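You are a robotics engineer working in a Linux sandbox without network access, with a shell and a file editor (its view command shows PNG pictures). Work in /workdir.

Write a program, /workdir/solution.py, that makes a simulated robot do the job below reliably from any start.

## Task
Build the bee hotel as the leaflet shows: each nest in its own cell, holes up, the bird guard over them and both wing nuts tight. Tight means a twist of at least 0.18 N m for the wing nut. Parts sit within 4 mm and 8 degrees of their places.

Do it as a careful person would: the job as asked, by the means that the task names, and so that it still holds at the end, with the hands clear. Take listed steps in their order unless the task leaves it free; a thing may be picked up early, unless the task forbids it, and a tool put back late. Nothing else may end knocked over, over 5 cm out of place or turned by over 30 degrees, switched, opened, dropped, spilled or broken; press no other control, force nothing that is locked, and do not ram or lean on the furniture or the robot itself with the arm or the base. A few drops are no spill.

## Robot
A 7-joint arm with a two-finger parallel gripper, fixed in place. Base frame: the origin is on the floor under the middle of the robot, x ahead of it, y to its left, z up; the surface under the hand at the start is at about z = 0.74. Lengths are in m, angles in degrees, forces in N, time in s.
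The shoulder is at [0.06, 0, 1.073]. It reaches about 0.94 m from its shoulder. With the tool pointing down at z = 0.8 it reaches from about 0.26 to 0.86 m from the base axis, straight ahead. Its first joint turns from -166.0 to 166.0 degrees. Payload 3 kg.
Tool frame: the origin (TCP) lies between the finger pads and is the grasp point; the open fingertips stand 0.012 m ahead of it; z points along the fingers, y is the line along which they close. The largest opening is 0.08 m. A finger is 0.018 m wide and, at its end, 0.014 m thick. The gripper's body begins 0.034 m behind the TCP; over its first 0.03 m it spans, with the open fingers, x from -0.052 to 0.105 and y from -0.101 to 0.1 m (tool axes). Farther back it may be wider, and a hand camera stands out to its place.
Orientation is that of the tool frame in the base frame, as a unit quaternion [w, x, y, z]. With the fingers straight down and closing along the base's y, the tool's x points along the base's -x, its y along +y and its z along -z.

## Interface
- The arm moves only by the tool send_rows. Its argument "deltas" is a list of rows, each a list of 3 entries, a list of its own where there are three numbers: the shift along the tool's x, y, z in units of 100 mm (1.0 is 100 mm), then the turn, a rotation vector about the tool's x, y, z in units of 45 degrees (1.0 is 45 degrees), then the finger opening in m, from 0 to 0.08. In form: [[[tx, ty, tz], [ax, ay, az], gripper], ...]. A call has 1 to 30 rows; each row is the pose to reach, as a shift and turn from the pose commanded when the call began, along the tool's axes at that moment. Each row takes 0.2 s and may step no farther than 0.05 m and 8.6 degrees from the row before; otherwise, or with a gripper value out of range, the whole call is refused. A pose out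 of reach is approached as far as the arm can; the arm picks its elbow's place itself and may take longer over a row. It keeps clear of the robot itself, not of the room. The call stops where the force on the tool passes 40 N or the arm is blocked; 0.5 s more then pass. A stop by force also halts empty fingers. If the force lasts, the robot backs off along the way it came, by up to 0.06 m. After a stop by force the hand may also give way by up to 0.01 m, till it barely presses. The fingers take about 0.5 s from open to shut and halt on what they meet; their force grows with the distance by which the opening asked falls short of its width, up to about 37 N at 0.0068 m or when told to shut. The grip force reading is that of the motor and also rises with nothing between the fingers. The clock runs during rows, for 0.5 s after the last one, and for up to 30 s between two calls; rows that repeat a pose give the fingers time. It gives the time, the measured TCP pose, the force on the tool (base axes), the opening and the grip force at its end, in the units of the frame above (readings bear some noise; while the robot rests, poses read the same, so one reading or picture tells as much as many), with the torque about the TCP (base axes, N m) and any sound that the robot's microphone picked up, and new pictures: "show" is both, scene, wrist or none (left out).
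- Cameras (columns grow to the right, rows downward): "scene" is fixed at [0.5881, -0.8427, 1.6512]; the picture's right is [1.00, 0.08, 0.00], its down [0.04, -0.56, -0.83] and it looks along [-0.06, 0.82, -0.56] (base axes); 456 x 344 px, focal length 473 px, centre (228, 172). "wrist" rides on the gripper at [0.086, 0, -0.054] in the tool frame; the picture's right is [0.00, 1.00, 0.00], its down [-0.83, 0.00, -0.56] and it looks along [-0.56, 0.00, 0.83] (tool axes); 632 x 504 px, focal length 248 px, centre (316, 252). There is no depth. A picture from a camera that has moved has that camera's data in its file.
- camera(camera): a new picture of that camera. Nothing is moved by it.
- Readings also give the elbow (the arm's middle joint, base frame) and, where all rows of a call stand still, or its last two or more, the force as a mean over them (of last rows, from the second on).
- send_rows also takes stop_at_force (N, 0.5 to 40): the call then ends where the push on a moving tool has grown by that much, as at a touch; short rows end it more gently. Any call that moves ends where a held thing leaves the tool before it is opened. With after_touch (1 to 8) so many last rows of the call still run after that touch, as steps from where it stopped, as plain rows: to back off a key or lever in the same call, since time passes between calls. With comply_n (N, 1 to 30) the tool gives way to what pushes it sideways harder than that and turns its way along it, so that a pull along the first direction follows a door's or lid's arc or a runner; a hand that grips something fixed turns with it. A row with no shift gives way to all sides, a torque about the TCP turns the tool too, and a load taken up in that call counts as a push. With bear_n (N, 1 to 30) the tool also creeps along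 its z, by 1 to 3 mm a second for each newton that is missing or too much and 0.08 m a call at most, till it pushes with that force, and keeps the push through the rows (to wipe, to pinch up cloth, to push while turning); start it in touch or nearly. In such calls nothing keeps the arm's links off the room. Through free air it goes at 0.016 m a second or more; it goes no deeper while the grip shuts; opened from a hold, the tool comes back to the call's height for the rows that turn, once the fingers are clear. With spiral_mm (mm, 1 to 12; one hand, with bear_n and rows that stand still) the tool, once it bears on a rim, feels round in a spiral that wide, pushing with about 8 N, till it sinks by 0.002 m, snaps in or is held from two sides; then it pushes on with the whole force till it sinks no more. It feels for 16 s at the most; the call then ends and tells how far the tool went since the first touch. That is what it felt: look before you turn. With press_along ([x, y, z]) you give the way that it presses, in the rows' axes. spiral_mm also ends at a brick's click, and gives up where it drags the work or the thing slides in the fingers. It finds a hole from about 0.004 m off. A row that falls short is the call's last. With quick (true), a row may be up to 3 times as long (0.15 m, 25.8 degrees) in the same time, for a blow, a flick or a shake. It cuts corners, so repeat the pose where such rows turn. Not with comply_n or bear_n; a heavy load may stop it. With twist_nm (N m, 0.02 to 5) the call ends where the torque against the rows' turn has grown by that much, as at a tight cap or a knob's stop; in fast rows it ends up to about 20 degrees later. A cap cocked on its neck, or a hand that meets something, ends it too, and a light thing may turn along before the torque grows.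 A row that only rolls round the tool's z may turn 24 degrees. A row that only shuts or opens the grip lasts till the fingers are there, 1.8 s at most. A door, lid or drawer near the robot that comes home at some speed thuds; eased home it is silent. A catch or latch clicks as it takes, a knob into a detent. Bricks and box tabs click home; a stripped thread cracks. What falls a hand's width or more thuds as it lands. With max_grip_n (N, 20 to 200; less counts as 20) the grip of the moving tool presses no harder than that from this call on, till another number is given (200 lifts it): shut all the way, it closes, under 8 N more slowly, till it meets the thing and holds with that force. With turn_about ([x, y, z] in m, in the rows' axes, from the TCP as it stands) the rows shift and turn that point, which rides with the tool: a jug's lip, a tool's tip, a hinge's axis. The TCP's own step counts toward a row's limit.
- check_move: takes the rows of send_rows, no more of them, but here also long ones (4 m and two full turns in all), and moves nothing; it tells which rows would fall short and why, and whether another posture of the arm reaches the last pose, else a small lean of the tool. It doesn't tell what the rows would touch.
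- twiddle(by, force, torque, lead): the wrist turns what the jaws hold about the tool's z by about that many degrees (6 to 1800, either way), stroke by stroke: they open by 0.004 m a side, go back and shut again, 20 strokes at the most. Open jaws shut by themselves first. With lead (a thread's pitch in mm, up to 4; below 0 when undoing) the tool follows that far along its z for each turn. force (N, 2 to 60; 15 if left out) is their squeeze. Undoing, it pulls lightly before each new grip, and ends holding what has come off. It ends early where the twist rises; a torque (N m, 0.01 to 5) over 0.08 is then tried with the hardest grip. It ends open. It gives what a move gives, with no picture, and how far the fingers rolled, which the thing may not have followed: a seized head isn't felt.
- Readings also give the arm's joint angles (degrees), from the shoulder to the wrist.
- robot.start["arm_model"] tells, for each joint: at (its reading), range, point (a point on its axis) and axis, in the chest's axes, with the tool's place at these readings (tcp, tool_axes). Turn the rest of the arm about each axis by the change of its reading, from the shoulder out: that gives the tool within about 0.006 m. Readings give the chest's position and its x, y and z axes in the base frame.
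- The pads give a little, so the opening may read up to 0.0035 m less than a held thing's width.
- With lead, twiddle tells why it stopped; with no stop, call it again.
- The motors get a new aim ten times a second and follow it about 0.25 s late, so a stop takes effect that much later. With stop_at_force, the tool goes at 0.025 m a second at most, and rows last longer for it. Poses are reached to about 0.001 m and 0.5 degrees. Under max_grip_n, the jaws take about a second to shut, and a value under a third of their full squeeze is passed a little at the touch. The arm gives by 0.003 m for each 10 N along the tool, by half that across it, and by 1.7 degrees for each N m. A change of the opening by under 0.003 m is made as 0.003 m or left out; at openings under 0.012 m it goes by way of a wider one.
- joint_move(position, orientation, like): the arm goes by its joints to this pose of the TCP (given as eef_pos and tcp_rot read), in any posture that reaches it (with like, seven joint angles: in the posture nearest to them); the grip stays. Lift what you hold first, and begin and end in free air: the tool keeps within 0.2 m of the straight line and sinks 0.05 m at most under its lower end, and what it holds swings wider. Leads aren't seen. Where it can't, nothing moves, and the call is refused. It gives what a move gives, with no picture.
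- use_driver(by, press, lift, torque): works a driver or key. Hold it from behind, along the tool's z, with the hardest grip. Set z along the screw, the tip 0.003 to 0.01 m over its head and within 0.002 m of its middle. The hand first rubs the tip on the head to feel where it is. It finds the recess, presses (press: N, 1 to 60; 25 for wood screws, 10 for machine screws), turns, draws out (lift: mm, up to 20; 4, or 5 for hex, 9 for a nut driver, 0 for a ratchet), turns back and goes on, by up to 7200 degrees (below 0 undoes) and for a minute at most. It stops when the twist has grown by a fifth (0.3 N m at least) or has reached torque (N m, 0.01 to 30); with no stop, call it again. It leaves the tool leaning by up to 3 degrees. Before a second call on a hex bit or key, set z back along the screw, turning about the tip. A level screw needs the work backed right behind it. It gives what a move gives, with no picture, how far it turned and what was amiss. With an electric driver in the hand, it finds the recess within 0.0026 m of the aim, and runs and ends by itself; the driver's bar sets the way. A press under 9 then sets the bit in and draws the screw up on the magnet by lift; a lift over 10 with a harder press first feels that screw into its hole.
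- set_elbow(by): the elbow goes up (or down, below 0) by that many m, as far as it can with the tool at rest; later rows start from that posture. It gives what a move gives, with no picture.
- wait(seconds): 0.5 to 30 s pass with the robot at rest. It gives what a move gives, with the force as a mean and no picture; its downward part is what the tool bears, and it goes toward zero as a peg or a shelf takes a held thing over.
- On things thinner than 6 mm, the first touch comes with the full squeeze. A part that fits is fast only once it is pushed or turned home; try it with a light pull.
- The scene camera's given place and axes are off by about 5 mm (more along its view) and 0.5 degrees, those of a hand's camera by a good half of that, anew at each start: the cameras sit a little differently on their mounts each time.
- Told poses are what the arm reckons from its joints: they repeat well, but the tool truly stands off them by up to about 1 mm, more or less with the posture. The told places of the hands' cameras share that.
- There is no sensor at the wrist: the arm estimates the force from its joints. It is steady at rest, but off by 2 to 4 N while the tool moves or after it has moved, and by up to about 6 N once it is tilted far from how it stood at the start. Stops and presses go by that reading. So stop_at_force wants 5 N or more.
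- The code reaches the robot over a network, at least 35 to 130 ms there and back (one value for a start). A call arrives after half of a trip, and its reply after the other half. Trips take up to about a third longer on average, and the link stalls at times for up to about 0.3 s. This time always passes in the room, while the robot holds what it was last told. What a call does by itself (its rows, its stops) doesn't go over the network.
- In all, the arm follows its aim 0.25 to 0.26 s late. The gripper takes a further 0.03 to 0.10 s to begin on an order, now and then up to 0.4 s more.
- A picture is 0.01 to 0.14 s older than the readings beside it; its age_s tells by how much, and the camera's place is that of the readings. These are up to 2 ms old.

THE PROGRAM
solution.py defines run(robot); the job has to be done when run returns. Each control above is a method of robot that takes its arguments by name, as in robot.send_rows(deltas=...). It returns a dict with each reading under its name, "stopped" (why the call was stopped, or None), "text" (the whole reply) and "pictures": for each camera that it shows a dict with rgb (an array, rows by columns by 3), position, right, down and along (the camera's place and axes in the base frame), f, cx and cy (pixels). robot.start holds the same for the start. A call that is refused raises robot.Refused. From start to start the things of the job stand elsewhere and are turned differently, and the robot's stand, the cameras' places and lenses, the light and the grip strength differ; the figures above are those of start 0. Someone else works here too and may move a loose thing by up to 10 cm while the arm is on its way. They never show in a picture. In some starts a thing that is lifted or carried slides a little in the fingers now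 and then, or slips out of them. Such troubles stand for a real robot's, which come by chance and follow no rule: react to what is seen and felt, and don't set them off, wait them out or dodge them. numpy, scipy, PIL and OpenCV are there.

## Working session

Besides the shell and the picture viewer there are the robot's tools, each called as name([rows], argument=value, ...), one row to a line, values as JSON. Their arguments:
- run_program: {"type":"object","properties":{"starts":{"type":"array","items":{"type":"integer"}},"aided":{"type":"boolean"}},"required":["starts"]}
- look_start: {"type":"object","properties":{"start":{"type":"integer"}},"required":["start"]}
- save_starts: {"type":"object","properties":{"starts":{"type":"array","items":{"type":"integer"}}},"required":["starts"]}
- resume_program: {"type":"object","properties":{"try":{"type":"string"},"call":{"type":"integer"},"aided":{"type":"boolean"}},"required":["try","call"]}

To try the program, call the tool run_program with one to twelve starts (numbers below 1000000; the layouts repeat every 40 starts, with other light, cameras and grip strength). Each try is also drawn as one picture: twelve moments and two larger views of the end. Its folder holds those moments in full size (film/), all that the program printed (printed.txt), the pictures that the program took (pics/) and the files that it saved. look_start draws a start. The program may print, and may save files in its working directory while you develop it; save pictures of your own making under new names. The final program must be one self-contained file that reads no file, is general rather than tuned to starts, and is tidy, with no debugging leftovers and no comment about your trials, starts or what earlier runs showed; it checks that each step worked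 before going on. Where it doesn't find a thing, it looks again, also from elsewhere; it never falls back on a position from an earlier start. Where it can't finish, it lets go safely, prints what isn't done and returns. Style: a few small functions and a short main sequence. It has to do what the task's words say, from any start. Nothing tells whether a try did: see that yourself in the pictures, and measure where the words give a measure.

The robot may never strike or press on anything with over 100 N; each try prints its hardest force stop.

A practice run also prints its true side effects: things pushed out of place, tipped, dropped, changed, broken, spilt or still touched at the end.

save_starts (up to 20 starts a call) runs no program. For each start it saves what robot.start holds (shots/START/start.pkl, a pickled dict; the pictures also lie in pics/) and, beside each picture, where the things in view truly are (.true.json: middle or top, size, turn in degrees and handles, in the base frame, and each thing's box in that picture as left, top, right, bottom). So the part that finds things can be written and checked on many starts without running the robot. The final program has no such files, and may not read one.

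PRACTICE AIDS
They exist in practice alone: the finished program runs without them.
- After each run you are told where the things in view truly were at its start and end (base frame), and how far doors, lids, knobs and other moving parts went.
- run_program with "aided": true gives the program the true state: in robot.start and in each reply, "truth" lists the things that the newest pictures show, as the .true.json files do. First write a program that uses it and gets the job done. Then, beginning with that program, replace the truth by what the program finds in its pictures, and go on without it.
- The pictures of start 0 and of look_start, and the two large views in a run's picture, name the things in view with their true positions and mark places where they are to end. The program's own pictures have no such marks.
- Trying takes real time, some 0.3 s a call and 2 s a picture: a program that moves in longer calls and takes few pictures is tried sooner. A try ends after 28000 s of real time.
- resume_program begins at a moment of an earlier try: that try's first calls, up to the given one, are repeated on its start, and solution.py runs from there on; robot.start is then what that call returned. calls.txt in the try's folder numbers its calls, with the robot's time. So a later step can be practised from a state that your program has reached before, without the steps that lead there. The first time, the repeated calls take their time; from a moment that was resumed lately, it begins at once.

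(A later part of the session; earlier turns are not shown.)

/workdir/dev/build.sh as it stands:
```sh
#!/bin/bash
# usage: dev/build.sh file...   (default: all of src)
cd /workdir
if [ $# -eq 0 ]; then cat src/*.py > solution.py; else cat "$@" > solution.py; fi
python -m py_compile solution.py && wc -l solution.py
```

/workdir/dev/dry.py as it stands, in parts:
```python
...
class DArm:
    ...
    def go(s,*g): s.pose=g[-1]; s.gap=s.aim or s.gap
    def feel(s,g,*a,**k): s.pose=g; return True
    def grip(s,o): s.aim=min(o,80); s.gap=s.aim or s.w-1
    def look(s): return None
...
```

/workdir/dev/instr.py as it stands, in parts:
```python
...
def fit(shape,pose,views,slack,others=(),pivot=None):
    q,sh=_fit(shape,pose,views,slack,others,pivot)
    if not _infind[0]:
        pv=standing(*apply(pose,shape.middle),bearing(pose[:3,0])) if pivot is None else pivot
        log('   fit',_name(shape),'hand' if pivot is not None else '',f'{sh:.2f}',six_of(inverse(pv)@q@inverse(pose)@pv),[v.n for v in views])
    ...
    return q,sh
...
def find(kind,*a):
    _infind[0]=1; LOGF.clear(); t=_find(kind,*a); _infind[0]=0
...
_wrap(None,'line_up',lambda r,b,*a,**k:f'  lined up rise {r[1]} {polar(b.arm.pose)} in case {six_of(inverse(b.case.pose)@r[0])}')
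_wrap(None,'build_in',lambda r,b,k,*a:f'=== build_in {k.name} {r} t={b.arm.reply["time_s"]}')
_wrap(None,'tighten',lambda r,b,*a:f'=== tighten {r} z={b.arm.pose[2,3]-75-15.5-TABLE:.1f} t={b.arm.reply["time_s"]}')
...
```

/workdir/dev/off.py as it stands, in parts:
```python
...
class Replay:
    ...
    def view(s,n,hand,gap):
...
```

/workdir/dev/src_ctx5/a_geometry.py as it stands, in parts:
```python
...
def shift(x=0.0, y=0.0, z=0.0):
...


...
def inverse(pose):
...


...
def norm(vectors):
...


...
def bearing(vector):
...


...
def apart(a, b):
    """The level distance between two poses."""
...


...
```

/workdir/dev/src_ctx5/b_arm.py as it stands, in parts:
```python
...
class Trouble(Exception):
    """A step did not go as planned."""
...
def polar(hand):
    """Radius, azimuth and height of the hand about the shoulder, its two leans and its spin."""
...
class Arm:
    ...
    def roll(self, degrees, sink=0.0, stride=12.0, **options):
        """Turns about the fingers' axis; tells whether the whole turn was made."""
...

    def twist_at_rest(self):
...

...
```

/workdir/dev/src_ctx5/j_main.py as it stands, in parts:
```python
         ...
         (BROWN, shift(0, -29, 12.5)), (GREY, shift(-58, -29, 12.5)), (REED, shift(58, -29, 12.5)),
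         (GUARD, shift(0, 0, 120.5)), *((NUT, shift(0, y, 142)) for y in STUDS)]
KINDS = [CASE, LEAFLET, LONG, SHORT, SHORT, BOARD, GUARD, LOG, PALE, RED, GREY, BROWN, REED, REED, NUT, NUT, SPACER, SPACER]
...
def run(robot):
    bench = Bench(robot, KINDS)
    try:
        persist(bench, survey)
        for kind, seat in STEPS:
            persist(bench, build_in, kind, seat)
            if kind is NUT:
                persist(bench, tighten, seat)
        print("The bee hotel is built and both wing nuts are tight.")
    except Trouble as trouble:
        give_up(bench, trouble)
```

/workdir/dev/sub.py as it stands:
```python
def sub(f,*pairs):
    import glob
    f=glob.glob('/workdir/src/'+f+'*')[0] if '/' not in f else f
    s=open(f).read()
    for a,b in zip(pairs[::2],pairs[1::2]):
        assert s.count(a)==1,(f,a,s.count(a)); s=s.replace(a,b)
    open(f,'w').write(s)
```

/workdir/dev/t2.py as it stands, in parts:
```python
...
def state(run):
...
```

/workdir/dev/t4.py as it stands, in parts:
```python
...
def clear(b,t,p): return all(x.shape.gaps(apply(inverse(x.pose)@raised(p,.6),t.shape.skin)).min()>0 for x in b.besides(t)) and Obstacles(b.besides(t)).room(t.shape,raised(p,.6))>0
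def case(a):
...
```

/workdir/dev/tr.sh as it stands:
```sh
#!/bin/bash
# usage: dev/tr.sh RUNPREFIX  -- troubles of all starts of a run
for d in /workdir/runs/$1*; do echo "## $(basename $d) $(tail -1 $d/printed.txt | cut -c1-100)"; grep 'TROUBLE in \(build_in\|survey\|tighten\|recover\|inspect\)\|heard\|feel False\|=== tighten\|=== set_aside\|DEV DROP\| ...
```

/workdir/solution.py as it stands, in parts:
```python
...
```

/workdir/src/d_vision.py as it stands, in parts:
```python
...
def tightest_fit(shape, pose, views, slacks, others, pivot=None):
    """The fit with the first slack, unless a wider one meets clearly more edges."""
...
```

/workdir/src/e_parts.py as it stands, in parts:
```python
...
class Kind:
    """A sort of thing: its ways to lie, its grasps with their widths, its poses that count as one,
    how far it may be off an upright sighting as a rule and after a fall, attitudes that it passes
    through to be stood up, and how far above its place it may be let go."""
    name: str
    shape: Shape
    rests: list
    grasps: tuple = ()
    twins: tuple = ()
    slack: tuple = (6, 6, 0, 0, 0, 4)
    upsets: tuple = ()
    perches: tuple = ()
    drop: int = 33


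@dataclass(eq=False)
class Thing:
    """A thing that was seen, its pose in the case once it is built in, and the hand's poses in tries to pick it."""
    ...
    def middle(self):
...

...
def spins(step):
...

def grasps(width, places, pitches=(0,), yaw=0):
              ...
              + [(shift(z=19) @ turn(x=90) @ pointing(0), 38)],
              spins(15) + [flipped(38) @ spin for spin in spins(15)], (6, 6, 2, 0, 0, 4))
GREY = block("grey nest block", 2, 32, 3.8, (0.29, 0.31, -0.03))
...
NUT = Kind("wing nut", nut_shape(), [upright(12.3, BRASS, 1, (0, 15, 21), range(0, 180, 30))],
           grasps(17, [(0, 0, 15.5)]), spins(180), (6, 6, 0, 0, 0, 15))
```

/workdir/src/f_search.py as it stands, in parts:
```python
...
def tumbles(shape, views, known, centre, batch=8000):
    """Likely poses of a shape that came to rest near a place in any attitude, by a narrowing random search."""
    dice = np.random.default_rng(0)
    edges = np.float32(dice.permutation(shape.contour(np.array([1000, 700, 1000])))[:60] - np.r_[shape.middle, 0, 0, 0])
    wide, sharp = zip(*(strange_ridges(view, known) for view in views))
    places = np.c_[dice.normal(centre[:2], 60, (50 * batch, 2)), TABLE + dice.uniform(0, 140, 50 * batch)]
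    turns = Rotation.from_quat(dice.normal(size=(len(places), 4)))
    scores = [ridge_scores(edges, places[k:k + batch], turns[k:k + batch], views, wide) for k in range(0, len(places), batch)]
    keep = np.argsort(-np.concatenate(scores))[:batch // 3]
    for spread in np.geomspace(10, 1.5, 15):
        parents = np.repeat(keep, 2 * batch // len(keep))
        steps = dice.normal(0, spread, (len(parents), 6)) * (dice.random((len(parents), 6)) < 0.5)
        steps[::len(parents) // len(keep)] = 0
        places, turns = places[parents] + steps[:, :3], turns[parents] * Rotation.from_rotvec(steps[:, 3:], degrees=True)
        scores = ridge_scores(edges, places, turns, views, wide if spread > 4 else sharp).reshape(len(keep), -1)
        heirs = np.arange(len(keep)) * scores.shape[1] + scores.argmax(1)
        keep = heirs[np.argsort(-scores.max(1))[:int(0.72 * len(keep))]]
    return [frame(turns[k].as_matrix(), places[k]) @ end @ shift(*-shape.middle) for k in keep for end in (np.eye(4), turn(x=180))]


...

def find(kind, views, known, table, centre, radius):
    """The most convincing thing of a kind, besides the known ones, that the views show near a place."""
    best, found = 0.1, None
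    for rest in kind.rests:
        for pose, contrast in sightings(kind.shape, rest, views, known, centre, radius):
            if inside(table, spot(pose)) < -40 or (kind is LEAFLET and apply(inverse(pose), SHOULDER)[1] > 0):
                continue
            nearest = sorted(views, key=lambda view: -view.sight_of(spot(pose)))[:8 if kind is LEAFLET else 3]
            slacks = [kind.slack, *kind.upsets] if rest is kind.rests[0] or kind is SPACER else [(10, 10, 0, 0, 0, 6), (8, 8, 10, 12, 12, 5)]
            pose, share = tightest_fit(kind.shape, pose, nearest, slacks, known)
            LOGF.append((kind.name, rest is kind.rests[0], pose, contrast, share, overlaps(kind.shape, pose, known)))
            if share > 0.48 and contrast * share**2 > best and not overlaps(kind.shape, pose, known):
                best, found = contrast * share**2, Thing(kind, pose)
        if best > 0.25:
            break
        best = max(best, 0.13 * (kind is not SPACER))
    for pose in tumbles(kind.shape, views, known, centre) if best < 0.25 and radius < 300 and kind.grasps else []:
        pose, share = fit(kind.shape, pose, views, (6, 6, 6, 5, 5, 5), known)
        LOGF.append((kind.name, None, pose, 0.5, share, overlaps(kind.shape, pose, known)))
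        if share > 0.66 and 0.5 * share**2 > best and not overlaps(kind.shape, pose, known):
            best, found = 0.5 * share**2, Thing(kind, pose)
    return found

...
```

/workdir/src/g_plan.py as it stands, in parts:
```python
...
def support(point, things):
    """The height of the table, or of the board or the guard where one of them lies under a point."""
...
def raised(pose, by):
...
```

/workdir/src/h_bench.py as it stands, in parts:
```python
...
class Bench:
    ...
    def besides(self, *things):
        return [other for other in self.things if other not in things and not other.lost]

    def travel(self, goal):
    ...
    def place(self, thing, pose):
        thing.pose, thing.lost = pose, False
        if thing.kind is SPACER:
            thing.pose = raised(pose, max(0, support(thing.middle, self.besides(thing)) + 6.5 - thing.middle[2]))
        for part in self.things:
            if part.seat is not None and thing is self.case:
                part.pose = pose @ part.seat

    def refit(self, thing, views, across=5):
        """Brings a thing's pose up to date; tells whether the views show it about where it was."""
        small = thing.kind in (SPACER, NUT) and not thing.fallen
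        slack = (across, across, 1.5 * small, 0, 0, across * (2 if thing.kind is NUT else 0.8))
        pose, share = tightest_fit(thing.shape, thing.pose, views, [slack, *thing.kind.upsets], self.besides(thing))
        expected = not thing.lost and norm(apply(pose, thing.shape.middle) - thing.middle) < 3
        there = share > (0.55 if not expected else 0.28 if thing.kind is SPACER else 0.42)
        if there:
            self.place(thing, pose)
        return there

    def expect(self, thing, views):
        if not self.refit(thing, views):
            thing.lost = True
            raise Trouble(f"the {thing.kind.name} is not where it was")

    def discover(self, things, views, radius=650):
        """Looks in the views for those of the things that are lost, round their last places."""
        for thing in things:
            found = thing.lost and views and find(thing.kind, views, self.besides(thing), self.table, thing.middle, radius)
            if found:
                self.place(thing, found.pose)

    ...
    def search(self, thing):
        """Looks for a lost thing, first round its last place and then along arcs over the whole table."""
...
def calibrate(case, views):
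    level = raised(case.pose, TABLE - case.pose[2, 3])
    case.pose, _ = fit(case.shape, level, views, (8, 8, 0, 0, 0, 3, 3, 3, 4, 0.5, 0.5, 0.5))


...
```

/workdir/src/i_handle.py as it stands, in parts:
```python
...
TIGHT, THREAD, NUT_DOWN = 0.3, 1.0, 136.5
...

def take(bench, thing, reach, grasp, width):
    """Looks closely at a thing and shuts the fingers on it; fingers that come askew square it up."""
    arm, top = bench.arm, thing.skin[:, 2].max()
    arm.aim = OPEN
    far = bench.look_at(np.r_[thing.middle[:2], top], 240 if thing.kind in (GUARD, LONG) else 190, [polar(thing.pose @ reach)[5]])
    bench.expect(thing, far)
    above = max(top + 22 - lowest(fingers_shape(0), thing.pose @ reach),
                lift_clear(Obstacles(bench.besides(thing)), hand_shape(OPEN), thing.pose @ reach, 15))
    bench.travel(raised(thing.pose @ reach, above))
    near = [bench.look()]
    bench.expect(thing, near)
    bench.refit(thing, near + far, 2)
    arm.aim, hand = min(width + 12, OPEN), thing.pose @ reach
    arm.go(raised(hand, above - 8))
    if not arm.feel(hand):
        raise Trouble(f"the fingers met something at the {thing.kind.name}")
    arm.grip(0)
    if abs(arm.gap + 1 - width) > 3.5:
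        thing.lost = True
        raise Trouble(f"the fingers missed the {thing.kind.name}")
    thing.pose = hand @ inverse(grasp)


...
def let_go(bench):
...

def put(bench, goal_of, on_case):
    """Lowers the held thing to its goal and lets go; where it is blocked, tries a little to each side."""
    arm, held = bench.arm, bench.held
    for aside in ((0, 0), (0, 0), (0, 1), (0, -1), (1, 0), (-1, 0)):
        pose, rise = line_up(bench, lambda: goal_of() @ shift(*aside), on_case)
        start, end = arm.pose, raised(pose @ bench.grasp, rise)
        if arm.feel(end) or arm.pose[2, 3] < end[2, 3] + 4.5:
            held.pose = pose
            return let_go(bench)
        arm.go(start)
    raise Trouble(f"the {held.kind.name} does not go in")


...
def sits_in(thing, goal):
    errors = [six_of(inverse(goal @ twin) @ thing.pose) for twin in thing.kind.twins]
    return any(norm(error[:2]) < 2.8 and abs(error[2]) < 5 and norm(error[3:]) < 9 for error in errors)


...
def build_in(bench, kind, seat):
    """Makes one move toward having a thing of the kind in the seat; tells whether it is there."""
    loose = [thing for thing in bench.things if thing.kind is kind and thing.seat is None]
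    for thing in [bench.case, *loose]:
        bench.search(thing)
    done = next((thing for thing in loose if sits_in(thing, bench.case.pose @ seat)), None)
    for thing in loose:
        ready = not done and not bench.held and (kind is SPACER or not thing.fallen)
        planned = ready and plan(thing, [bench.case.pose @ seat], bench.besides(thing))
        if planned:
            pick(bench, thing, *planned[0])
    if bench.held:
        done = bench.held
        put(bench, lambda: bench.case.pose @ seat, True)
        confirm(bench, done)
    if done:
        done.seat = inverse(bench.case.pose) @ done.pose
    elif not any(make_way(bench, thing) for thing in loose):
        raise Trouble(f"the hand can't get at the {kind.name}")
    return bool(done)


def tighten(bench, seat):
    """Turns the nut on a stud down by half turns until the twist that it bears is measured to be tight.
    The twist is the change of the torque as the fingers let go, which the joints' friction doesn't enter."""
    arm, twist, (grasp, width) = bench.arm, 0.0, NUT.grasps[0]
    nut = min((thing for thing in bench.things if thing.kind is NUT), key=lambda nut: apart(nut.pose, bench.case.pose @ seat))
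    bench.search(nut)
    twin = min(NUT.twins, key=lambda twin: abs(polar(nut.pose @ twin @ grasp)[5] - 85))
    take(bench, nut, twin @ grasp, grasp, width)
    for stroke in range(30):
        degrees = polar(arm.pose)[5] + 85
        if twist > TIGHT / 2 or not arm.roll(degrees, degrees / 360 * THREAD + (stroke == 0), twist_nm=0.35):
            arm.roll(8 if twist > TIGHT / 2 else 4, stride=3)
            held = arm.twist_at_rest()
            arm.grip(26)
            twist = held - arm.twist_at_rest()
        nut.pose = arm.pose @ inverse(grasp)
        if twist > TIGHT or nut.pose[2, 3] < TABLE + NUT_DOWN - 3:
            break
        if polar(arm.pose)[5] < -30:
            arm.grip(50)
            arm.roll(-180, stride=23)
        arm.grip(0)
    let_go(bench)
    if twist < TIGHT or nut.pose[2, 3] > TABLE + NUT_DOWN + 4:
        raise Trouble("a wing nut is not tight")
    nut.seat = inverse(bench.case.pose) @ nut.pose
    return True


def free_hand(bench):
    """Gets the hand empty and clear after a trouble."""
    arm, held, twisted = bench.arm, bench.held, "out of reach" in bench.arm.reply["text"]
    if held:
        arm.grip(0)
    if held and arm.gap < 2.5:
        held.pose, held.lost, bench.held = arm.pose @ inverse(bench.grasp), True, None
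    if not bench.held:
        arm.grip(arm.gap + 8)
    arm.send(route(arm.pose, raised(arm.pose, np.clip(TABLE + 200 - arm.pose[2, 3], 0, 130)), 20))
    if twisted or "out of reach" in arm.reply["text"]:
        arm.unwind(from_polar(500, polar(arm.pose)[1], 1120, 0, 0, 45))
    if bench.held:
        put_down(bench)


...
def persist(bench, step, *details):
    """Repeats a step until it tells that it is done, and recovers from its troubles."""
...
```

```bash
cd /workdir; grep -h "fit wing nut  *0" runs/03[023]*/log.txt | awk '{print int($5*20)/20}' | sort | uniq -c | tr '\n' ';'; python - <<'E'
import sys; sys.path.insert(0,'dev')
from sub import sub
sub('f_', '''def find(kind, views, known, table, centre, radius):
    """The most convincing thing of a kind, besides the known ones, that the views show near a place."""
''','''def find(kind, views, known, table, centre, radius, riders=()):
    """The most convincing thing of a kind, besides the known ones, that the views show near a place.
    The riders are the parts that are built into it."""
''', '''            pose, share = tightest_fit(kind.shape, pose, nearest, slacks, known)
''','''            others = [*known, *(Thing(part.kind, pose @ part.seat) for part in riders)]
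            pose, share = tightest_fit(kind.shape, pose, nearest, slacks, others)
''', 'TABLE + dice.uniform(0, 140, 50 * batch)', 'TABLE + dice.uniform(0, 160, 50 * batch)')
sub('h_', '''        return [other for other in self.things if other not in things and not other.lost]
''','''        """The other things whose places are known."""
        return [other for other in self.things
                if other not in things and not (other if other.seat is None else self.case).lost]

    def riders(self, thing):
        return [part for part in self.things if part.seat is not None and thing is self.case]
''', '''        for part in self.things:
            if part.seat is not None and thing is self.case:
                part.pose = pose @ part.seat
''','''        for part in self.riders(thing):
            part.pose = pose @ part.seat
''', '''        there = share > (0.55 if not expected else 0.28 if thing.kind is SPACER else 0.42)
''','''        there = share > (thing.kind.least_share if expected else 0.55)
''', '''            thing.lost = True
            raise Trouble(f"the {thing.kind.name} is not where it was")
''','''            thing.lost, thing.seat = True, None
            raise Trouble(f"the {thing.kind.name} is not where it was")
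''', '''        for thing in things:
            found = thing.lost and views and find(thing.kind, views, self.besides(thing), self.table, thing.middle, radius)
''','''        for thing in (thing for thing in things if thing.lost and views):
            found = find(thing.kind, views, self.besides(thing), self.table, thing.middle, radius, self.riders(thing))
''')
sub('e_', '''    through to be stood up, and how far above its place it may be let go."""''', '''    through to be stood up, how far above its place it may be let go, and the share of its edges
    that has to show where it is expected."""''', '''    drop: int = 33
''','''    drop: int = 33
    least_share: float = 0.42
''', 'for spin in spins(15)], (6, 6, 2, 0, 0, 4))', 'for spin in spins(15)], (6, 6, 2, 0, 0, 4), least_share=0.28)',
'spins(180), (6, 6, 0, 0, 0, 15))', 'spins(180), (6, 6, 0, 0, 0, 15), least_share=0.55)')
sub('i_', '''    bench.expect(thing, far)
    above''','''    if thing.seat is not None:
        bench.expect(bench.case, far)
    bench.expect(thing, far)
    above''', '''    near = [bench.look()]
    bench.expect(thing, near)
''','''    near = [bench.look()]
    if thing.seat is not None:
        bench.expect(bench.case, near)
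    bench.expect(thing, near)
''', '''    arm.grip(0)
    if abs(arm.gap + 1 - width) > 3.5:
        thing.lost = True
        raise Trouble(f"the fingers missed the {thing.kind.name}")
    thing.pose = hand @ inverse(grasp)
''','''    shut_on(arm, thing, width)
    thing.pose = hand @ inverse(grasp)
''', '''def take(bench''', '''def shut_on(arm, thing, width):
    arm.grip(0)
    if abs(arm.gap + 1 - width) > 3.5:
        thing.lost = thing.seat is None
        raise Trouble(f"the fingers missed the {thing.kind.name}")


def take(bench''', '''            held.pose = pose
            return let_go(bench)
''','''            held.pose = start_thread(arm) @ inverse(bench.grasp) if on_case and held.kind is NUT else pose
            return let_go(bench)
''', '''def put(bench''', '''def screw(arm, press):
    """Turns the held nut down as far as the wrist goes; tells whether it got there without a rise of the twist."""
    degrees = polar(arm.pose)[5] + 85
    return arm.roll(degrees, degrees / 360 * THREAD + press, twist_nm=0.35)


def start_thread(arm):
    """Presses the held nut on its stud and gives it a first turn; gives the hand's pose after that."""
    arm.feel(raised(arm.pose, -7))
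    screw(arm, 1)
    return arm.pose


def put(bench''', '''    return any(norm(error[:2]) < 2.8 and abs(error[2]) < 5 and norm(error[3:]) < 9 for error in errors)
''','''    return any(norm(error[:2]) < 2.8 and -9 < error[2] < 5 and norm(error[3:5]) < 9 for error in errors)
''', '''    """Makes one move toward having a thing of the kind in the seat; tells whether it is there."""
    loose = [thing for thing in bench.things if thing.kind is kind and thing.seat is None]
    for thing in [bench.case, *loose]:
        bench.search(thing)
    done = next((thing for thing in loose if sits_in(thing, bench.case.pose @ seat)), None)
''','''    """Makes one move toward having a thing of the kind in the seat; gives that thing once it is there."""
    fitting = [thing for thing in bench.things if thing.kind is kind]
    loose = [thing for thing in fitting if thing.seat is None]
    for thing in [bench.case, *loose]:
        bench.search(thing)
    done = next((thing for thing in fitting if thing is not bench.held and sits_in(thing, bench.case.pose @ seat)), None)
''', '''    return bool(done)
''','''    return done
''')
s=open('src/i_handle.py').read()
a=s.index('def tighten'); b=s.index('def free_hand')
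s=s[:a]+'''def tighten(bench, nut):
    """Turns a nut down by half turns until the twist that it bears is measured to be tight. The twist is
    the change of the torque as the fingers let go, which the joints' friction doesn't enter."""
    arm, twist, (grasp, width) = bench.arm, 0.0, NUT.grasps[0]
    twin = min(NUT.twins, key=lambda twin: abs(polar(nut.pose @ twin @ grasp)[5] - 85))
    take(bench, nut, twin @ grasp, grasp, width)
    for stroke in range(30):
        if twist > TIGHT / 2 or not screw(arm, 1 if stroke == 0 else 0):
            arm.roll(8 if twist > TIGHT / 2 else 4, stride=3)
            held = arm.twist_at_rest()
            arm.grip(26)
            twist = held - arm.twist_at_rest()
        nut.pose = arm.pose @ inverse(grasp)
        nut.seat = inverse(bench.case.pose) @ nut.pose
        if twist > TIGHT or nut.seat[2, 3] < NUT_DOWN - 3:
            break
        if polar(arm.pose)[5] < -30:
            arm.grip(50)
            arm.roll(-180, stride=23)
        shut_on(arm, nut, width)
    let_go(bench)
    if twist < TIGHT or nut.seat[2, 3] > NUT_DOWN + 4:
        raise Trouble("a wing nut is not tight")
    return True


def screw_on(bench, seat):
    nut = build_in(bench, NUT, seat)
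    return nut and tighten(bench, nut)


'''+s[b:]
open('src/i_handle.py','w').write(s)
sub('j_', '''         (GUARD, shift(0, 0, 120.5)), *((NUT, shift(0, y, 142)) for y in STUDS)]''','''         (GUARD, shift(0, 0, 120.5))]''',
'''            if kind is NUT:
                persist(bench, tighten, seat)
''','''        for y in STUDS:
            persist(bench, screw_on, shift(0, y, 142))
''')
sub('dev/instr.py', "{k.name} {r} t=", "{k.name} {bool(r)} t=")
E
cat > dev/t5.py <<'E'
from t2 import *
R=Replay('033_start46'); b=state('033_start46')
for n in (352,362,369):
    f=[f for f in R.F if f['views'][-1][0]==n and f['name']=='case'][0]; R.arm.mount=f['mount']; V=[R.view(*v) for v in f['views']]
    LOGF.clear(); t=find(CASE,V,b.besides(b.case),b.table,b.case.middle,200,b.riders(b.case))
    print(b.case.lost,len(b.besides(b.case)),t and (t.middle,bearing(t.pose[:3,0])),sorted([(round(c,2),round(float(s),2)) for _,_,_,c,s,o in LOGF])[::-1][:3])
E
cd dev; python t5.py
```

```text
      1 0.15;      4 0.45;      2 0.5;      1 0.55;      4 0.6;      2 0.65;      6 0.7;     30 0.75;    100 0.8;    180 0.85;     49 0.9;      2 0.95;True 3 (array([343.13, 484.4 , 812.81]), np.float64(-70.23769411563856)) [(0.43, 0.82), (0.24, 0.34), (0.23, 0.32)]
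True 3 (array([343.71, 484.77, 812.78]), np.float64(-70.32634975562719)) [(0.37, 0.78), (0.21, 0.33), (0.2, 0.32)]
True 3 (array([343.23, 484.37, 812.79]), np.float64(-70.25034694238606)) [(0.43, 0.8), (0.24, 0.29), (0.23, 0.27)]
```

```bash
cd /workdir; python - <<'E'
import sys; sys.path.insert(0,'dev')
from sub import sub
sub('i_', '''    if thing.seat is not None:
        bench.expect(bench.case, far)
''','', '''    if thing.seat is not None:
        bench.expect(bench.case, near)
''','', '''    done = next((thing for thing in fitting if thing is not bench.held and sits_in(thing, bench.case.pose @ seat)), None)
''','''    done = next((thing for thing in fitting if (sits_in(thing, bench.case.pose @ seat) if thing in loose
                                                else apart(thing.seat, seat) < 10)), None)
''')
sub('h_', '''    def expect(self, thing, views):
''','''    def expect(self, thing, views):
        if thing.seat is not None:
            self.expect(self.case, views)
''', '''        thing.pose, thing.lost = pose, False
        if thing.kind is SPACER:
            thing.pose = raised(pose, max(0, support(thing.middle, self.besides(thing)) + 6.5 - thing.middle[2]))
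        for part in self.riders(thing):
            part.pose = pose @ part.seat
''','''        """Notes a thing's pose. The case stands on the table, and a spacer is not sunk into what it lies on."""
        thing.pose, thing.lost = raised(pose, TABLE - pose[2, 3] if thing is self.case else 0), False
        if thing.kind is SPACER:
            thing.pose = raised(pose, max(0, support(thing.middle, self.besides(thing)) + 6.5 - thing.middle[2]))
        for part in self.riders(thing):
            part.pose = thing.pose @ part.seat
''', '''    level = raised(case.pose, TABLE - case.pose[2, 3])
    case.pose, _ = fit(case.shape, level, views,''','''    case.pose, _ = fit(case.shape, case.pose, views,''')
E
dev/build.sh src/*.py dev/instr.py
```

```text
1592 solution.py
```

run_program(starts=[40,46,49,50,51,53,54,55], aided=true)

```text
start 40: the program ran to its end; ended at 736 s after 435 calls; force stops 0; side effects: none; picture: runs/036_start40/film.png
truly, at the start (base frame, m): bee hotel case middle [0.423, 0.431, 0.814], turned -78.0 degrees; long divider middle [0.577, 0.189, 0.79], turned -35.0 degrees; short divider middle [0.519, 0.154, 0.79], turned -35.0 degrees; spacer middle [0.723, 0.294, 0.759], turned -92.0 degrees; short divider middle [0.486, 0.106, 0.79], turned -35.0 degrees; spacer middle [0.586, 0.306, 0.759], turned 119.0 degrees; pale nest block middle [0.155, 0.542, 0.785], turned 5.0 degrees; reed bundle middle [-0.007, 0.553, 0.785], turned -10.0 degrees; red nest block middle [0.082, 0.587, 0.785], turned -126.0 degrees; grey nest block middle [0.193, 0.63, 0.785], turned -100.0 degrees; brown nest block middle [0.319, 0.679, 0.785], turned 106.0 degrees; reed bundle middle [0.064, 0.754, 0.785], turned -168.0 degrees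; nest log middle [0.255, 0.311, 0.785], turned 97.0 degrees; bird guard middle [0.804, 0.307, 0.748], turned -73.0 degrees; wing nut middle [0.647, 0.065, 0.772], turned -35.0 degrees; wing nut middle [0.614, 0.018, 0.772], turned -35.0 degrees
truly, at the end (base frame, m): bee hotel case middle [0.422, 0.431, 0.814], turned -78.0 degrees; long divider middle [0.388, 0.424, 0.788], turned -78.0 degrees; short divider middle [0.394, 0.395, 0.788], turned -168.0 degrees; spacer middle [0.448, 0.436, 0.842], turned -73.0 degrees; short divider middle [0.381, 0.452, 0.788], turned -169.0 degrees; spacer middle [0.327, 0.411, 0.842], turned 145.0 degrees; pale nest block middle [0.404, 0.487, 0.798], turned -78.0 degrees; reed bundle middle [0.371, 0.361, 0.798], turned -59.0 degrees; red nest block middle [0.428, 0.372, 0.798], turned -168.0 degrees; grey nest block middle [0.349, 0.474, 0.798], turned -79.0 degrees; brown nest block middle [0.358, 0.419, 0.798], turned 11.0 degrees; reed bundle middle [0.417, 0.43, 0.798], turned -141.0 degrees; nest log middle [0.479, 0.443, 0.798], turned 38.0 degrees; bird guard middle [0.388, 0.424, 0.869], turned -78.0 degrees; wing nut middle [0.447, 0.436, 0.888], turned 68.0 degrees; wing nut middle [0.328, 0.411, 0.888], turned 74.0 degrees
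The bee hotel is built and both wing nuts are tight.

start 46: the program ran to its end; ended at 779 s after 458 calls; force stops 0; side effects: none; picture: runs/036_start46/film.png
truly, at the start (base frame, m): bee hotel case middle [0.379, 0.487, 0.814], turned -48.0 degrees; long divider middle [0.497, 0.196, 0.79], turned -45.0 degrees; short divider middle [0.434, 0.171, 0.79], turned -45.0 degrees; spacer middle [0.606, 0.396, 0.759], turned 90.0 degrees; short divider middle [0.393, 0.13, 0.79], turned -45.0 degrees; spacer middle [0.276, 0.314, 0.759], turned -76.0 degrees; pale nest block middle [0.04, 0.667, 0.785], turned 171.0 degrees; reed bundle middle [0.207, 0.366, 0.785], turned 19.0 degrees; red nest block middle [0.038, 0.802, 0.785], turned -133.0 degrees; grey nest block middle [0.226, 0.625, 0.785], turned 15.0 degrees; brown nest block middle [0.112, 0.743, 0.785], turned 32.0 degrees; reed bundle middle [0.164, 0.559, 0.785], turned -160.0 degrees; nest log middle [0.128, 0.441, 0.785], turned -141.0 degrees; bird guard middle [0.601, 0.28, 0.748], turned -50.0 degrees; wing nut middle [0.544, 0.061, 0.772], turned -45.0 degrees; wing nut middle [0.503, 0.02, 0.772], turned -45.0 degrees
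truly, at the end (base frame, m): bee hotel case middle [0.379, 0.486, 0.814], turned -47.0 degrees; long divider middle [0.354, 0.462, 0.788], turned -47.0 degrees; short divider middle [0.373, 0.441, 0.788], turned -137.0 degrees; spacer middle [0.309, 0.421, 0.842], turned 118.0 degrees; short divider middle [0.334, 0.484, 0.788], turned -137.0 degrees; spacer middle [0.398, 0.504, 0.842], turned -57.0 degrees; pale nest block middle [0.335, 0.524, 0.798], turned 133.0 degrees; reed bundle middle [0.372, 0.398, 0.798], turned 33.0 degrees; red nest block middle [0.414, 0.44, 0.798], turned -137.0 degrees; grey nest block middle [0.294, 0.486, 0.798], turned 43.0 degrees; brown nest block middle [0.332, 0.441, 0.798], turned -47.0 degrees; reed bundle middle [0.376, 0.481, 0.798], turned -53.0 degrees; nest log middle [0.421, 0.525, 0.798], turned 162.0 degrees; bird guard middle [0.353, 0.462, 0.869], turned -48.0 degrees; wing nut middle [0.398, 0.504, 0.888], turned -78.0 degrees; wing nut middle [0.309, 0.421, 0.888], turned -78.0 degrees
The bee hotel is built and both wing nuts are tight.

start 49: the program ran to its end; ended at 637 s after 387 calls; force stops 0; side effects: none; picture: runs/036_start49/film.png
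truly, at the start (base frame, m): bee hotel case middle [0.432, 0.471, 0.814], turned 40.0 degrees; long divider middle [0.535, 0.238, 0.79], turned -45.0 degrees; short divider middle [0.472, 0.214, 0.79], turned -45.0 degrees; spacer middle [0.479, 0.173, 0.774], turned 147.0 degrees; short divider middle [0.431, 0.173, 0.79], turned -45.0 degrees; spacer middle [0.612, 0.066, 0.759], turned -148.0 degrees; pale nest block middle [0.326, 0.31, 0.785], turned -80.0 degrees; reed bundle middle [0.222, 0.383, 0.785], turned -153.0 degrees; red nest block middle [0.222, 0.604, 0.785], turned -130.0 degrees; grey nest block middle [0.031, 0.73, 0.785], turned 26.0 degrees; brown nest block middle [0.143, 0.449, 0.785], turned 1.0 degrees; reed bundle middle [0.056, 0.618, 0.785], turned 59.0 degrees; nest log middle [0.342, 0.619, 0.785], turned -69.0 degrees; bird guard middle [0.698, 0.293, 0.748], turned -125.0 degrees; wing nut middle [0.582, 0.104, 0.772], turned -45.0 degrees; wing nut middle [0.541, 0.063, 0.772], turned -45.0 degrees
truly, at the end (base frame, m): bee hotel case middle [0.432, 0.471, 0.814], turned 40.0 degrees; spacer middle [0.416, 0.491, 0.842], turned -168.0 degrees; spacer middle [0.495, 0.397, 0.842], turned -159.0 degrees; pale nest block middle [0.392, 0.428, 0.798], turned -139.0 degrees; reed bundle middle [0.518, 0.459, 0.798], turned -145.0 degrees; red nest block middle [0.479, 0.503, 0.798], turned 130.0 degrees; grey nest block middle [0.43, 0.384, 0.798], turned -50.0 degrees; brown nest block middle [0.474, 0.421, 0.798], turned 40.0 degrees; reed bundle middle [0.438, 0.466, 0.798], turned -109.0 degrees; nest log middle [0.395, 0.513, 0.798], turned -78.0 degrees; bird guard middle [0.698, 0.293, 0.748], turned -125.0 degrees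; wing nut middle [0.582, 0.104, 0.772], turned -45.0 degrees; wing nut middle [0.541, 0.063, 0.772], turned -45.0 degrees
RuntimeError: dev: gave up on reed bundle

start 50: the program ran to its end; ended at 796 s after 426 calls; force stops 0; side effects: none; picture: runs/036_start50/film.png
truly, at the start (base frame, m): bee hotel case middle [0.538, 0.53, 0.814], turned -53.0 degrees; long divider middle [0.641, 0.274, 0.79], turned -45.0 degrees; short divider middle [0.578, 0.25, 0.79], turned -45.0 degrees; spacer middle [0.39, 0.406, 0.759], turned 61.0 degrees; short divider middle [0.537, 0.209, 0.79], turned -45.0 degrees; spacer middle [0.622, 0.354, 0.759], turned -3.0 degrees; pale nest block middle [0.33, 0.618, 0.785], turned -148.0 degrees; reed bundle middle [0.239, 0.716, 0.785], turned 144.0 degrees; red nest block middle [0.345, 0.745, 0.785], turned -28.0 degrees; grey nest block middle [0.306, 0.474, 0.785], turned 104.0 degrees; brown nest block middle [0.472, 0.718, 0.785], turned 10.0 degrees; reed bundle middle [0.073, 0.754, 0.785], turned -74.0 degrees; nest log middle [0.231, 0.536, 0.785], turned 111.0 degrees; bird guard middle [0.737, 0.389, 0.748], turned -41.0 degrees; wing nut middle [0.688, 0.139, 0.772], turned -45.0 degrees; wing nut middle [0.647, 0.098, 0.772], turned -45.0 degrees
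truly, at the end (base frame, m): bee hotel case middle [0.538, 0.53, 0.814], turned -53.0 degrees; long divider middle [0.51, 0.508, 0.788], turned -53.0 degrees; short divider middle [0.493, 0.531, 0.788], turned -143.0 degrees; spacer middle [0.559, 0.546, 0.842], turned 158.0 degrees; short divider middle [0.527, 0.485, 0.788], turned -143.0 degrees; spacer middle [0.462, 0.471, 0.842], turned -41.0 degrees; pale nest block middle [0.407, 0.746, 0.765], turned 153.0 degrees; reed bundle middle [0.239, 0.716, 0.785], turned 144.0 degrees; red nest block middle [0.344, 0.745, 0.785], turned -26.0 degrees; grey nest block middle [0.306, 0.474, 0.785], turned 104.0 degrees; brown nest block middle [0.477, 0.725, 0.785], turned -7.0 degrees; reed bundle middle [0.535, 0.526, 0.798], turned -5.0 degrees; nest log middle [0.585, 0.564, 0.798], turned 108.0 degrees; bird guard middle [0.737, 0.389, 0.748], turned -41.0 degrees; wing nut middle [0.688, 0.139, 0.772], turned -45.0 degrees; wing nut middle [0.647, 0.098, 0.772], turned -45.0 degrees
Not finished: the hand can't get at the pale nest block. Not built in: bird guard, pale nest block, red nest block, grey nest block, brown nest block, reed bundle, wing nut, wing nut.

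start 51: the program ran to its end; ended at 956 s after 537 calls; force stops 0; side effects: none; picture: runs/036_start51/film.png
truly, at the start (base frame, m): bee hotel case middle [0.51, 0.029, 0.814], turned 19.0 degrees; long divider middle [0.484, -0.256, 0.79], turned -92.0 degrees; short divider middle [0.423, -0.225, 0.79], turned -92.0 degrees; spacer middle [0.594, -0.182, 0.762], turned 69.0 degrees; short divider middle [0.365, -0.222, 0.79], turned -92.0 degrees; spacer middle [0.667, -0.15, 0.762], turned 140.0 degrees; pale nest block middle [0.64, 0.211, 0.785], turned -4.0 degrees; reed bundle middle [0.732, 0.37, 0.785], turned -174.0 degrees; red nest block middle [0.54, 0.419, 0.785], turned 111.0 degrees; grey nest block middle [0.504, 0.283, 0.785], turned 143.0 degrees; brown nest block middle [0.617, 0.294, 0.785], turned -180.0 degrees; reed bundle middle [0.394, 0.261, 0.785], turned -17.0 degrees; nest log middle [0.355, 0.44, 0.785], turned -104.0 degrees; bird guard middle [0.621, -0.225, 0.748], turned -92.0 degrees; wing nut middle [0.416, -0.381, 0.772], turned -92.0 degrees; wing nut middle [0.358, -0.378, 0.772], turned -92.0 degrees
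truly, at the end (base frame, m): bee hotel case middle [0.509, 0.029, 0.814], turned 19.0 degrees; long divider middle [0.521, -0.005, 0.788], turned -161.0 degrees; short divider middle [0.493, -0.014, 0.788], turned -71.0 degrees; short divider middle [0.548, 0.004, 0.788], turned -71.0 degrees; spacer middle [0.541, -0.063, 0.842], turned 144.0 degrees; pale nest block middle [0.457, 0.002, 0.798], turned -71.0 degrees; reed bundle middle [0.51, 0.023, 0.798], turned 70.0 degrees; red nest block middle [0.565, 0.041, 0.798], turned 19.0 degrees; grey nest block middle [0.475, -0.052, 0.798], turned 108.0 degrees; brown nest block middle [0.531, -0.032, 0.798], turned -161.0 degrees; reed bundle middle [0.584, -0.015, 0.798], turned -78.0 degrees; nest log middle [0.49, 0.083, 0.798], turned 112.0 degrees; bird guard middle [0.521, -0.004, 0.869], turned 19.0 degrees; wing nut middle [0.54, -0.063, 0.888], turned 171.0 degrees; wing nut middle [0.501, 0.053, 0.888], turned -13.0 degrees; leaflet middle [0.875, 0.001, 0.873], turned -93.0 degrees
solution.py:124: RuntimeWarning: invalid value encountered in arccos
  np.degrees(np.arccos(fore @ fingers)), wrap(angle_about(fingers, -across, hand[:3, 0]), -225)]
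The bee hotel is built and both wing nuts are tight.

start 53: the program ran to its end; ended at 806 s after 458 calls; force stops 0; side effects: none; picture: runs/036_start53/film.png
truly, at the start (base frame, m): bee hotel case middle [0.397, 0.575, 0.814], turned -51.0 degrees; long divider middle [0.507, 0.331, 0.79], turned -40.0 degrees; short divider middle [0.446, 0.301, 0.79], turned -40.0 degrees; spacer middle [0.509, 0.289, 0.774], turned -51.0 degrees; short divider middle [0.408, 0.257, 0.79], turned -40.0 degrees; spacer middle [0.242, 0.4, 0.759], turned 88.0 degrees; pale nest block middle [0.27, 0.789, 0.785], turned -139.0 degrees; reed bundle middle [0.107, 0.755, 0.785], turned 81.0 degrees; red nest block middle [-0.078, 0.796, 0.785], turned -30.0 degrees; grey nest block middle [0.063, 0.631, 0.785], turned 24.0 degrees; brown nest block middle [0.148, 0.837, 0.785], turned -112.0 degrees; reed bundle middle [0.218, 0.728, 0.785], turned 60.0 degrees; nest log middle [0.183, 0.52, 0.785], turned 127.0 degrees; bird guard middle [0.668, 0.389, 0.748], turned -52.0 degrees; wing nut middle [0.565, 0.201, 0.772], turned -40.0 degrees; divider board middle [0.49, 0.264, 0.754], turned -40.0 degrees
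truly, at the end (base frame, m): bee hotel case middle [0.373, 0.577, 0.814], turned -66.0 degrees; long divider middle [0.341, 0.562, 0.788], turned -66.0 degrees; short divider middle [0.329, 0.588, 0.788], turned -156.0 degrees; spacer middle [0.285, 0.537, 0.842], turned -27.0 degrees; short divider middle [0.353, 0.535, 0.788], turned -156.0 degrees; pale nest block middle [0.345, 0.626, 0.798], turned -66.0 degrees; reed bundle middle [0.368, 0.573, 0.798], turned 135.0 degrees; red nest block middle [0.391, 0.522, 0.798], turned -66.0 degrees; grey nest block middle [0.292, 0.603, 0.798], turned 24.0 degrees; brown nest block middle [0.315, 0.549, 0.798], turned 24.0 degrees; reed bundle middle [0.338, 0.496, 0.798], turned 25.0 degrees; nest log middle [0.427, 0.6, 0.798], turned 66.0 degrees; bird guard middle [0.341, 0.562, 0.869], turned -66.0 degrees; wing nut middle [0.285, 0.537, 0.888], turned -99.0 degrees; wing nut middle [0.397, 0.587, 0.888], turned -113.0 degrees; leaflet middle [0.623, 0.752, 0.873], turned -49.0 degrees
The bee hotel is built and both wing nuts are tight.

start 54: the program ran to its end; ended at 916 s after 545 calls; force stops 0; side effects: none; picture: runs/036_start54/film.png
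truly, at the start (base frame, m): bee hotel case middle [0.434, 0.068, 0.814], turned -6.0 degrees; long divider middle [0.492, -0.253, 0.79], turned -88.0 degrees; short divider middle [0.429, -0.228, 0.79], turned -88.0 degrees; spacer middle [0.712, -0.286, 0.762], turned 154.0 degrees; short divider middle [0.371, -0.23, 0.79], turned -88.0 degrees; spacer middle [0.626, -0.328, 0.762], turned 40.0 degrees; pale nest block middle [0.443, 0.298, 0.785], turned -72.0 degrees; reed bundle middle [0.558, 0.486, 0.785], turned -5.0 degrees; red nest block middle [0.648, 0.054, 0.785], turned 164.0 degrees; grey nest block middle [0.662, 0.178, 0.785], turned 75.0 degrees; brown nest block middle [0.471, 0.54, 0.785], turned -81.0 degrees; reed bundle middle [0.668, 0.31, 0.785], turned -157.0 degrees; nest log middle [0.365, 0.506, 0.785], turned 42.0 degrees; bird guard middle [0.661, -0.251, 0.748], turned -87.0 degrees; wing nut middle [0.435, -0.384, 0.772], turned -88.0 degrees; wing nut middle [0.377, -0.386, 0.772], turned -88.0 degrees
truly, at the end (base frame, m): bee hotel case middle [0.434, 0.068, 0.814], turned -6.0 degrees; long divider middle [0.431, 0.033, 0.788], turned 174.0 degrees; short divider middle [0.459, 0.03, 0.788], turned -95.0 degrees; spacer middle [0.424, -0.028, 0.842], turned 178.0 degrees; short divider middle [0.402, 0.036, 0.788], turned 85.0 degrees; pale nest block middle [0.375, 0.068, 0.798], turned 174.0 degrees; reed bundle middle [0.434, 0.063, 0.798], turned -161.0 degrees; red nest block middle [0.49, 0.056, 0.798], turned 85.0 degrees; grey nest block middle [0.37, 0.011, 0.798], turned -6.0 degrees; brown nest block middle [0.428, 0.004, 0.798], turned -96.0 degrees; reed bundle middle [0.484, -0.001, 0.798], turned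 166.0 degrees; nest log middle [0.438, 0.126, 0.798], turned 13.0 degrees; bird guard middle [0.431, 0.032, 0.869], turned -6.0 degrees; wing nut middle [0.424, -0.028, 0.888], turned -63.0 degrees; wing nut middle [0.436, 0.093, 0.888], turned -38.0 degrees; divider board middle [0.431, -0.286, 0.754], turned -88.0 degrees
The bee hotel is built and both wing nuts are tight.

start 55: the program ran to its end; ended at 768 s after 446 calls; force stops 0; side effects: none; picture: runs/036_start55/film.png
truly, at the start (base frame, m): bee hotel case middle [0.479, 0.433, 0.814], turned -41.0 degrees; long divider middle [0.636, 0.152, 0.79], turned -46.0 degrees; short divider middle [0.571, 0.13, 0.79], turned -46.0 degrees; spacer middle [0.766, 0.132, 0.759], turned -49.0 degrees; short divider middle [0.53, 0.089, 0.79], turned -46.0 degrees; spacer middle [0.598, 0.061, 0.774], turned 116.0 degrees; pale nest block middle [0.275, 0.314, 0.785], turned 19.0 degrees; reed bundle middle [0.363, 0.631, 0.785], turned 81.0 degrees; red nest block middle [0.396, 0.792, 0.785], turned 116.0 degrees; grey nest block middle [0.157, 0.47, 0.785], turned -38.0 degrees; brown nest block middle [0.492, 0.742, 0.785], turned 49.0 degrees; reed bundle middle [0.063, 0.613, 0.785], turned -161.0 degrees; nest log middle [0.407, 0.265, 0.785], turned -48.0 degrees; bird guard middle [0.704, 0.251, 0.748], turned -45.0 degrees; wing nut middle [0.679, 0.017, 0.772], turned -46.0 degrees; wing nut middle [0.638, -0.023, 0.772], turned -46.0 degrees
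truly, at the end (base frame, m): bee hotel case middle [0.478, 0.432, 0.814], turned -41.0 degrees; long divider middle [0.455, 0.405, 0.788], turned -41.0 degrees; short divider middle [0.433, 0.424, 0.788], turned -132.0 degrees; short divider middle [0.477, 0.386, 0.788], turned -132.0 degrees; spacer middle [0.415, 0.359, 0.842], turned 157.0 degrees; pale nest block middle [0.431, 0.465, 0.798], turned 48.0 degrees; reed bundle middle [0.48, 0.345, 0.798], turned 55.0 degrees; red nest block middle [0.518, 0.39, 0.798], turned -131.0 degrees; grey nest block middle [0.393, 0.422, 0.798], turned -41.0 degrees; brown nest block middle [0.435, 0.384, 0.798], turned 48.0 degrees; reed bundle middle [0.475, 0.428, 0.798], turned -98.0 degrees; nest log middle [0.515, 0.475, 0.798], turned -52.0 degrees; bird guard middle [0.455, 0.404, 0.869], turned -41.0 degrees; wing nut middle [0.415, 0.36, 0.888], turned -66.0 degrees; wing nut middle [0.495, 0.451, 0.888], turned 107.0 degrees; leaflet middle [0.713, 0.544, 0.873], turned -40.0 degrees
The bee hotel is built and both wing nuts are tight.
```

```bash
cd /workdir; dev/tr.sh 036 400 8 | grep -v "^$" | cut -c1-420; grep -n "build_in grey" runs/036_start49/log.txt; awk '/build_in grey nest block True/{f=1} f' runs/036_start49/log.txt | sed 's/  */ /g; s/np.float64//g; s/array//g' | cut -c1-200 | head -50
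```

```text
## 036_start40 The bee hotel is built and both wing nuts are tight.
[276] feel False left [-0.87 0.65 5.28] |[349] tighten True z=134.6 t=576.6 |[366] feel False left [0.08 0.5 5.71] |[435] tighten True z=134.8 t=736.0 |
## 036_start46 The bee hotel is built and both wing nuts are tight.
[141]  a part slipped out of the fingers|[289] feel False left [-0.8 0.45 4.64] |[368] tighten True z=134.7 t=608.6 |[384] feel False left [-0.22 0.22 5.41] |[458] tighten True z=134.3 t=779.5 |
## 036_start49 RuntimeError: dev: gave up on reed bundle
[177]  the red is not where it was|[256]  the reed bundle is not where it was put|[264] lost ['reed bundle'] (8.5s)|[271] lost ['reed bundle'] (9.3s)|[321]  the reed bundle is nowhere to be seen|[330] lost ['reed bundle'] |[337] lost ['reed bundle'] (8.4s)| if _miss[0]>1: raise RuntimeError('dev: gave up on '+t.kind.name)|
## 036_start50 Not finished: the hand can't get at the pale nest block. Not built in: bird guard, pale nest block, 
[122] heard: thud ; stopped in row 4: the held thing left the tool; is now the measured one|[122]  a part slipped out of the fingers|[154] aside nest log True fallen True (3.4s)|[180] aside nest log True fallen True (2.2s)|[204] aside nest log True fallen False |[252]  a part slipped out of the fingers|[267] aside pale False fallen True |[267]  the hand can't get at the pale|
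## 036_start51 The bee hotel is built and both wing nuts are tight.
[126] heard: thud ; stopped in row 8: the held thing left the tool; is now the measured one|[126]  a part slipped out of the fingers|[160] aside nest log True fallen False |[270]  the reed bundle is not where it was|[324]  a part slipped out of the fingers|[352] feel False left [1.76 0.56 3.91] |[425] tighten True z=134.8 t=738.1 |[435] heard: thud ; stopped in row 12: the held thing left the tool; is now the measure
## 036_start53 The bee hotel is built and both wing nuts are tight.
[273] feel False left [-0.48 0.34 5. ] |[329] tighten : the fingers missed the wing nut|[357] tighten True z=135.3 t=618.2 |[373] feel False left [-0.23 0.6 5.26] |[458] tighten True z=135.0 t=805.5 |
## 036_start54 The bee hotel is built and both wing nuts are tight.
[40] feel False left [ 0.48 0.13 63.72] |[47] feel False left [ 0.77 0.03 13.24] |[50]  the long divider does not sit in the fingers as it should|[56] feel False left [-1.86 -0.25 58.82] |[58] put down |[65] lost ['long divider'] |[222]  the red is not where it was|[238]  a part slipped out of the fingers|
## 036_start55 The bee hotel is built and both wing nuts are tight.
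[206] aside brown True fallen False |[292] feel False left [-0.76 0.06 5.66] |[355] tighten True z=134.8 t=598.9 |[372] feel False left [-0.55 -0.07 6. ] |[446] tighten True z=135.3 t=767.8 |
284:[239] === build_in grey nest block True t=387.1 
[239] === build_in grey nest block True t=387.1 
[239] plan reed bundle [414.61 66.74 825. -0. -0. 38.26] g [ 0. 0. 85.] w 50 goal [648.82 44.96 752.5 ] up 1.0 
[241] fit reed bundle 0.76 [-0.96 2.16 0. -0. 0. 0. ] [241]
[243] fit reed bundle 0.69 [-0.15 0.77 0. -0. -0. -0. ] [243]
[243] fit reed bundle 0.72 [ 0.06 -0.23 0. -0. -0. 0. ] [243, 241]
[245] feel True left [-0. 0. 0.] 
[246] grip 0 gap 46.7 f 28.2 
[249] TRUE held reed bundle err(tool) [-0.25 0.37 6.36] tilt 0 believed 0.0
[249] fit reed bundle hand 0.55 [ 0.77 0.08 1.46 -0.54 0.73 0. ] [249]
[249] fit reed bundle hand 0.72 [-1.48 -0.08 5.01 -0.27 1.37 0.02] [249]
[249] fit reed bundle hand 0.73 [-1.47 -0.12 5.03 -0.3 1.36 0.03] [249]
[249] fit case 0.88 [ 0.22 -0.17 -0. 0. -0. 0.04] [249]
[251] pose off [ 0.06 1.07 0.16 -0.26 -0.08 0.03]
[251] TRUE held reed bundle err(tool) [-0.05 0.21 1.32] tilt 2 believed 0.0
[251] fit reed bundle hand 0.74 [ 0.12 -0.04 -0.21 -0.11 0.02 0. ] [251]
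[251] fit reed bundle hand 0.77 [ 0.13 -0.04 -0.21 -0.12 0.02 0.01] [251]
[251] fit case 0.87 [-0.27 0.2 -0. 0. -0. -0.01] [251]
[252] lined up rise 15 [648.17 44.85 920.44 0. -0. 70.56] in case [ 58. -29. 12.5 -0. 0. 75. ] 
[253] feel True left [ 0. -0. 0.] 
[254] grip 54.4 gap 54.4 f 0.0 
[256] fit reed bundle 0.52 [ 0.47 -0.06 0.97 -0.05 0.65 0.01] [256]
[256] fit reed bundle 0.63 [0.22 1.41 1.28 1.84 0.87 0.03] [256]
[256] TROUBLE in build_in : the reed bundle is not where it was put
[257] grip 62.4 gap 62.4 f 0.1 
[264] fit case 0.89 [-0.02 -0.34 -0. -0. -0. -0.04] [260, 262, 264]
[264] fit reed bundle 0.49 [-0.73 -0.81 0. 0. 0. 0. ] [260, 262, 264]
[264] find reed bundle None [(0.19, 0.5, 0.62), (0.19, 0.5, 0.61), (0.18, 0.5, 0.6)]
[264] reviewed [519.99 457.43 932.53] lost ['reed bundle'] (8.5s)
[264] === recovered (8.5s)
[267] pose off [ 0.27 -0.19 -0.89 -0.16 0. -0.17]
[271] fit case 0.88 [-0.1 0.1 -0. -0. 0. -0.02] [267, 269, 271]
[271] fit reed bundle 0.47 [ 0.29 1.05 0. 0. 0. -0. ] [267, 269, 271]
[271] find reed bundle None [(0.2, 0.5, 0.63), (0.19, 0.5, 0.61), (0.18, 0.5, 0.61)]
[271] reviewed [519.03 458.51 797.5 ] lost ['reed bundle'] (9.3s)
[273] pose off [ 0.41 1.27 1.51 -0.15 -0.22 0.13]
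[279] pose off [ 0.37 -0.44 -0.83 0.14 0.05 -0.15]
[285] pose off [ 0.48 0.73 -0.21 0. 0. -0.01]
[287] pose off [ 0.4 -0.13 -1.1 0.14 -0.28 -0.04]
[287] find reed bundle None [(0.07, 0.27, 0.52), (0.05, 0.29, 0.43), (0.03, 0.2, 0.38)]
[287] find reed bundle None [(0.07, 0.27, 0.52), (0.05, 0.29, 0.43), (0.03, 0.2, 0.38)]
[302] pose off [-0.25 1.13 -0.36 0.04 -0.01 -0.12]
[304] find reed bundle None [(0.1, 0.33, 0.54), (0.04, 0.31, 0.35), (0.03, 0.26, 0.35)]
[304] find reed bundle None [(0.1, 0.33, 0.54), (0.04, 0.31, 0.35), (0.03, 0.26, 0.35)]
[311] pose off [-0.14 0.06 -1.17 0.09 0.08 -0. ]
[315] pose off [-0.21 0.31 -1.7 0.24 0.02 -0.18]
[321] find reed bundle None [(0.07, 0.27, 0.49), (0.02, 0.27, 0.24)]
[321] find reed bundle None [(0.07, 0.27, 0.49), (0.02, 0.27, 0.24)]
[321] TROUBLE in build_in : the reed bundle is nowhere to be seen
[322] grip 88.0 gap 80.0 f 0.0 
[330] reviewed [-202.32 568.16 1045.9 ] lost ['reed bundle'] 
```

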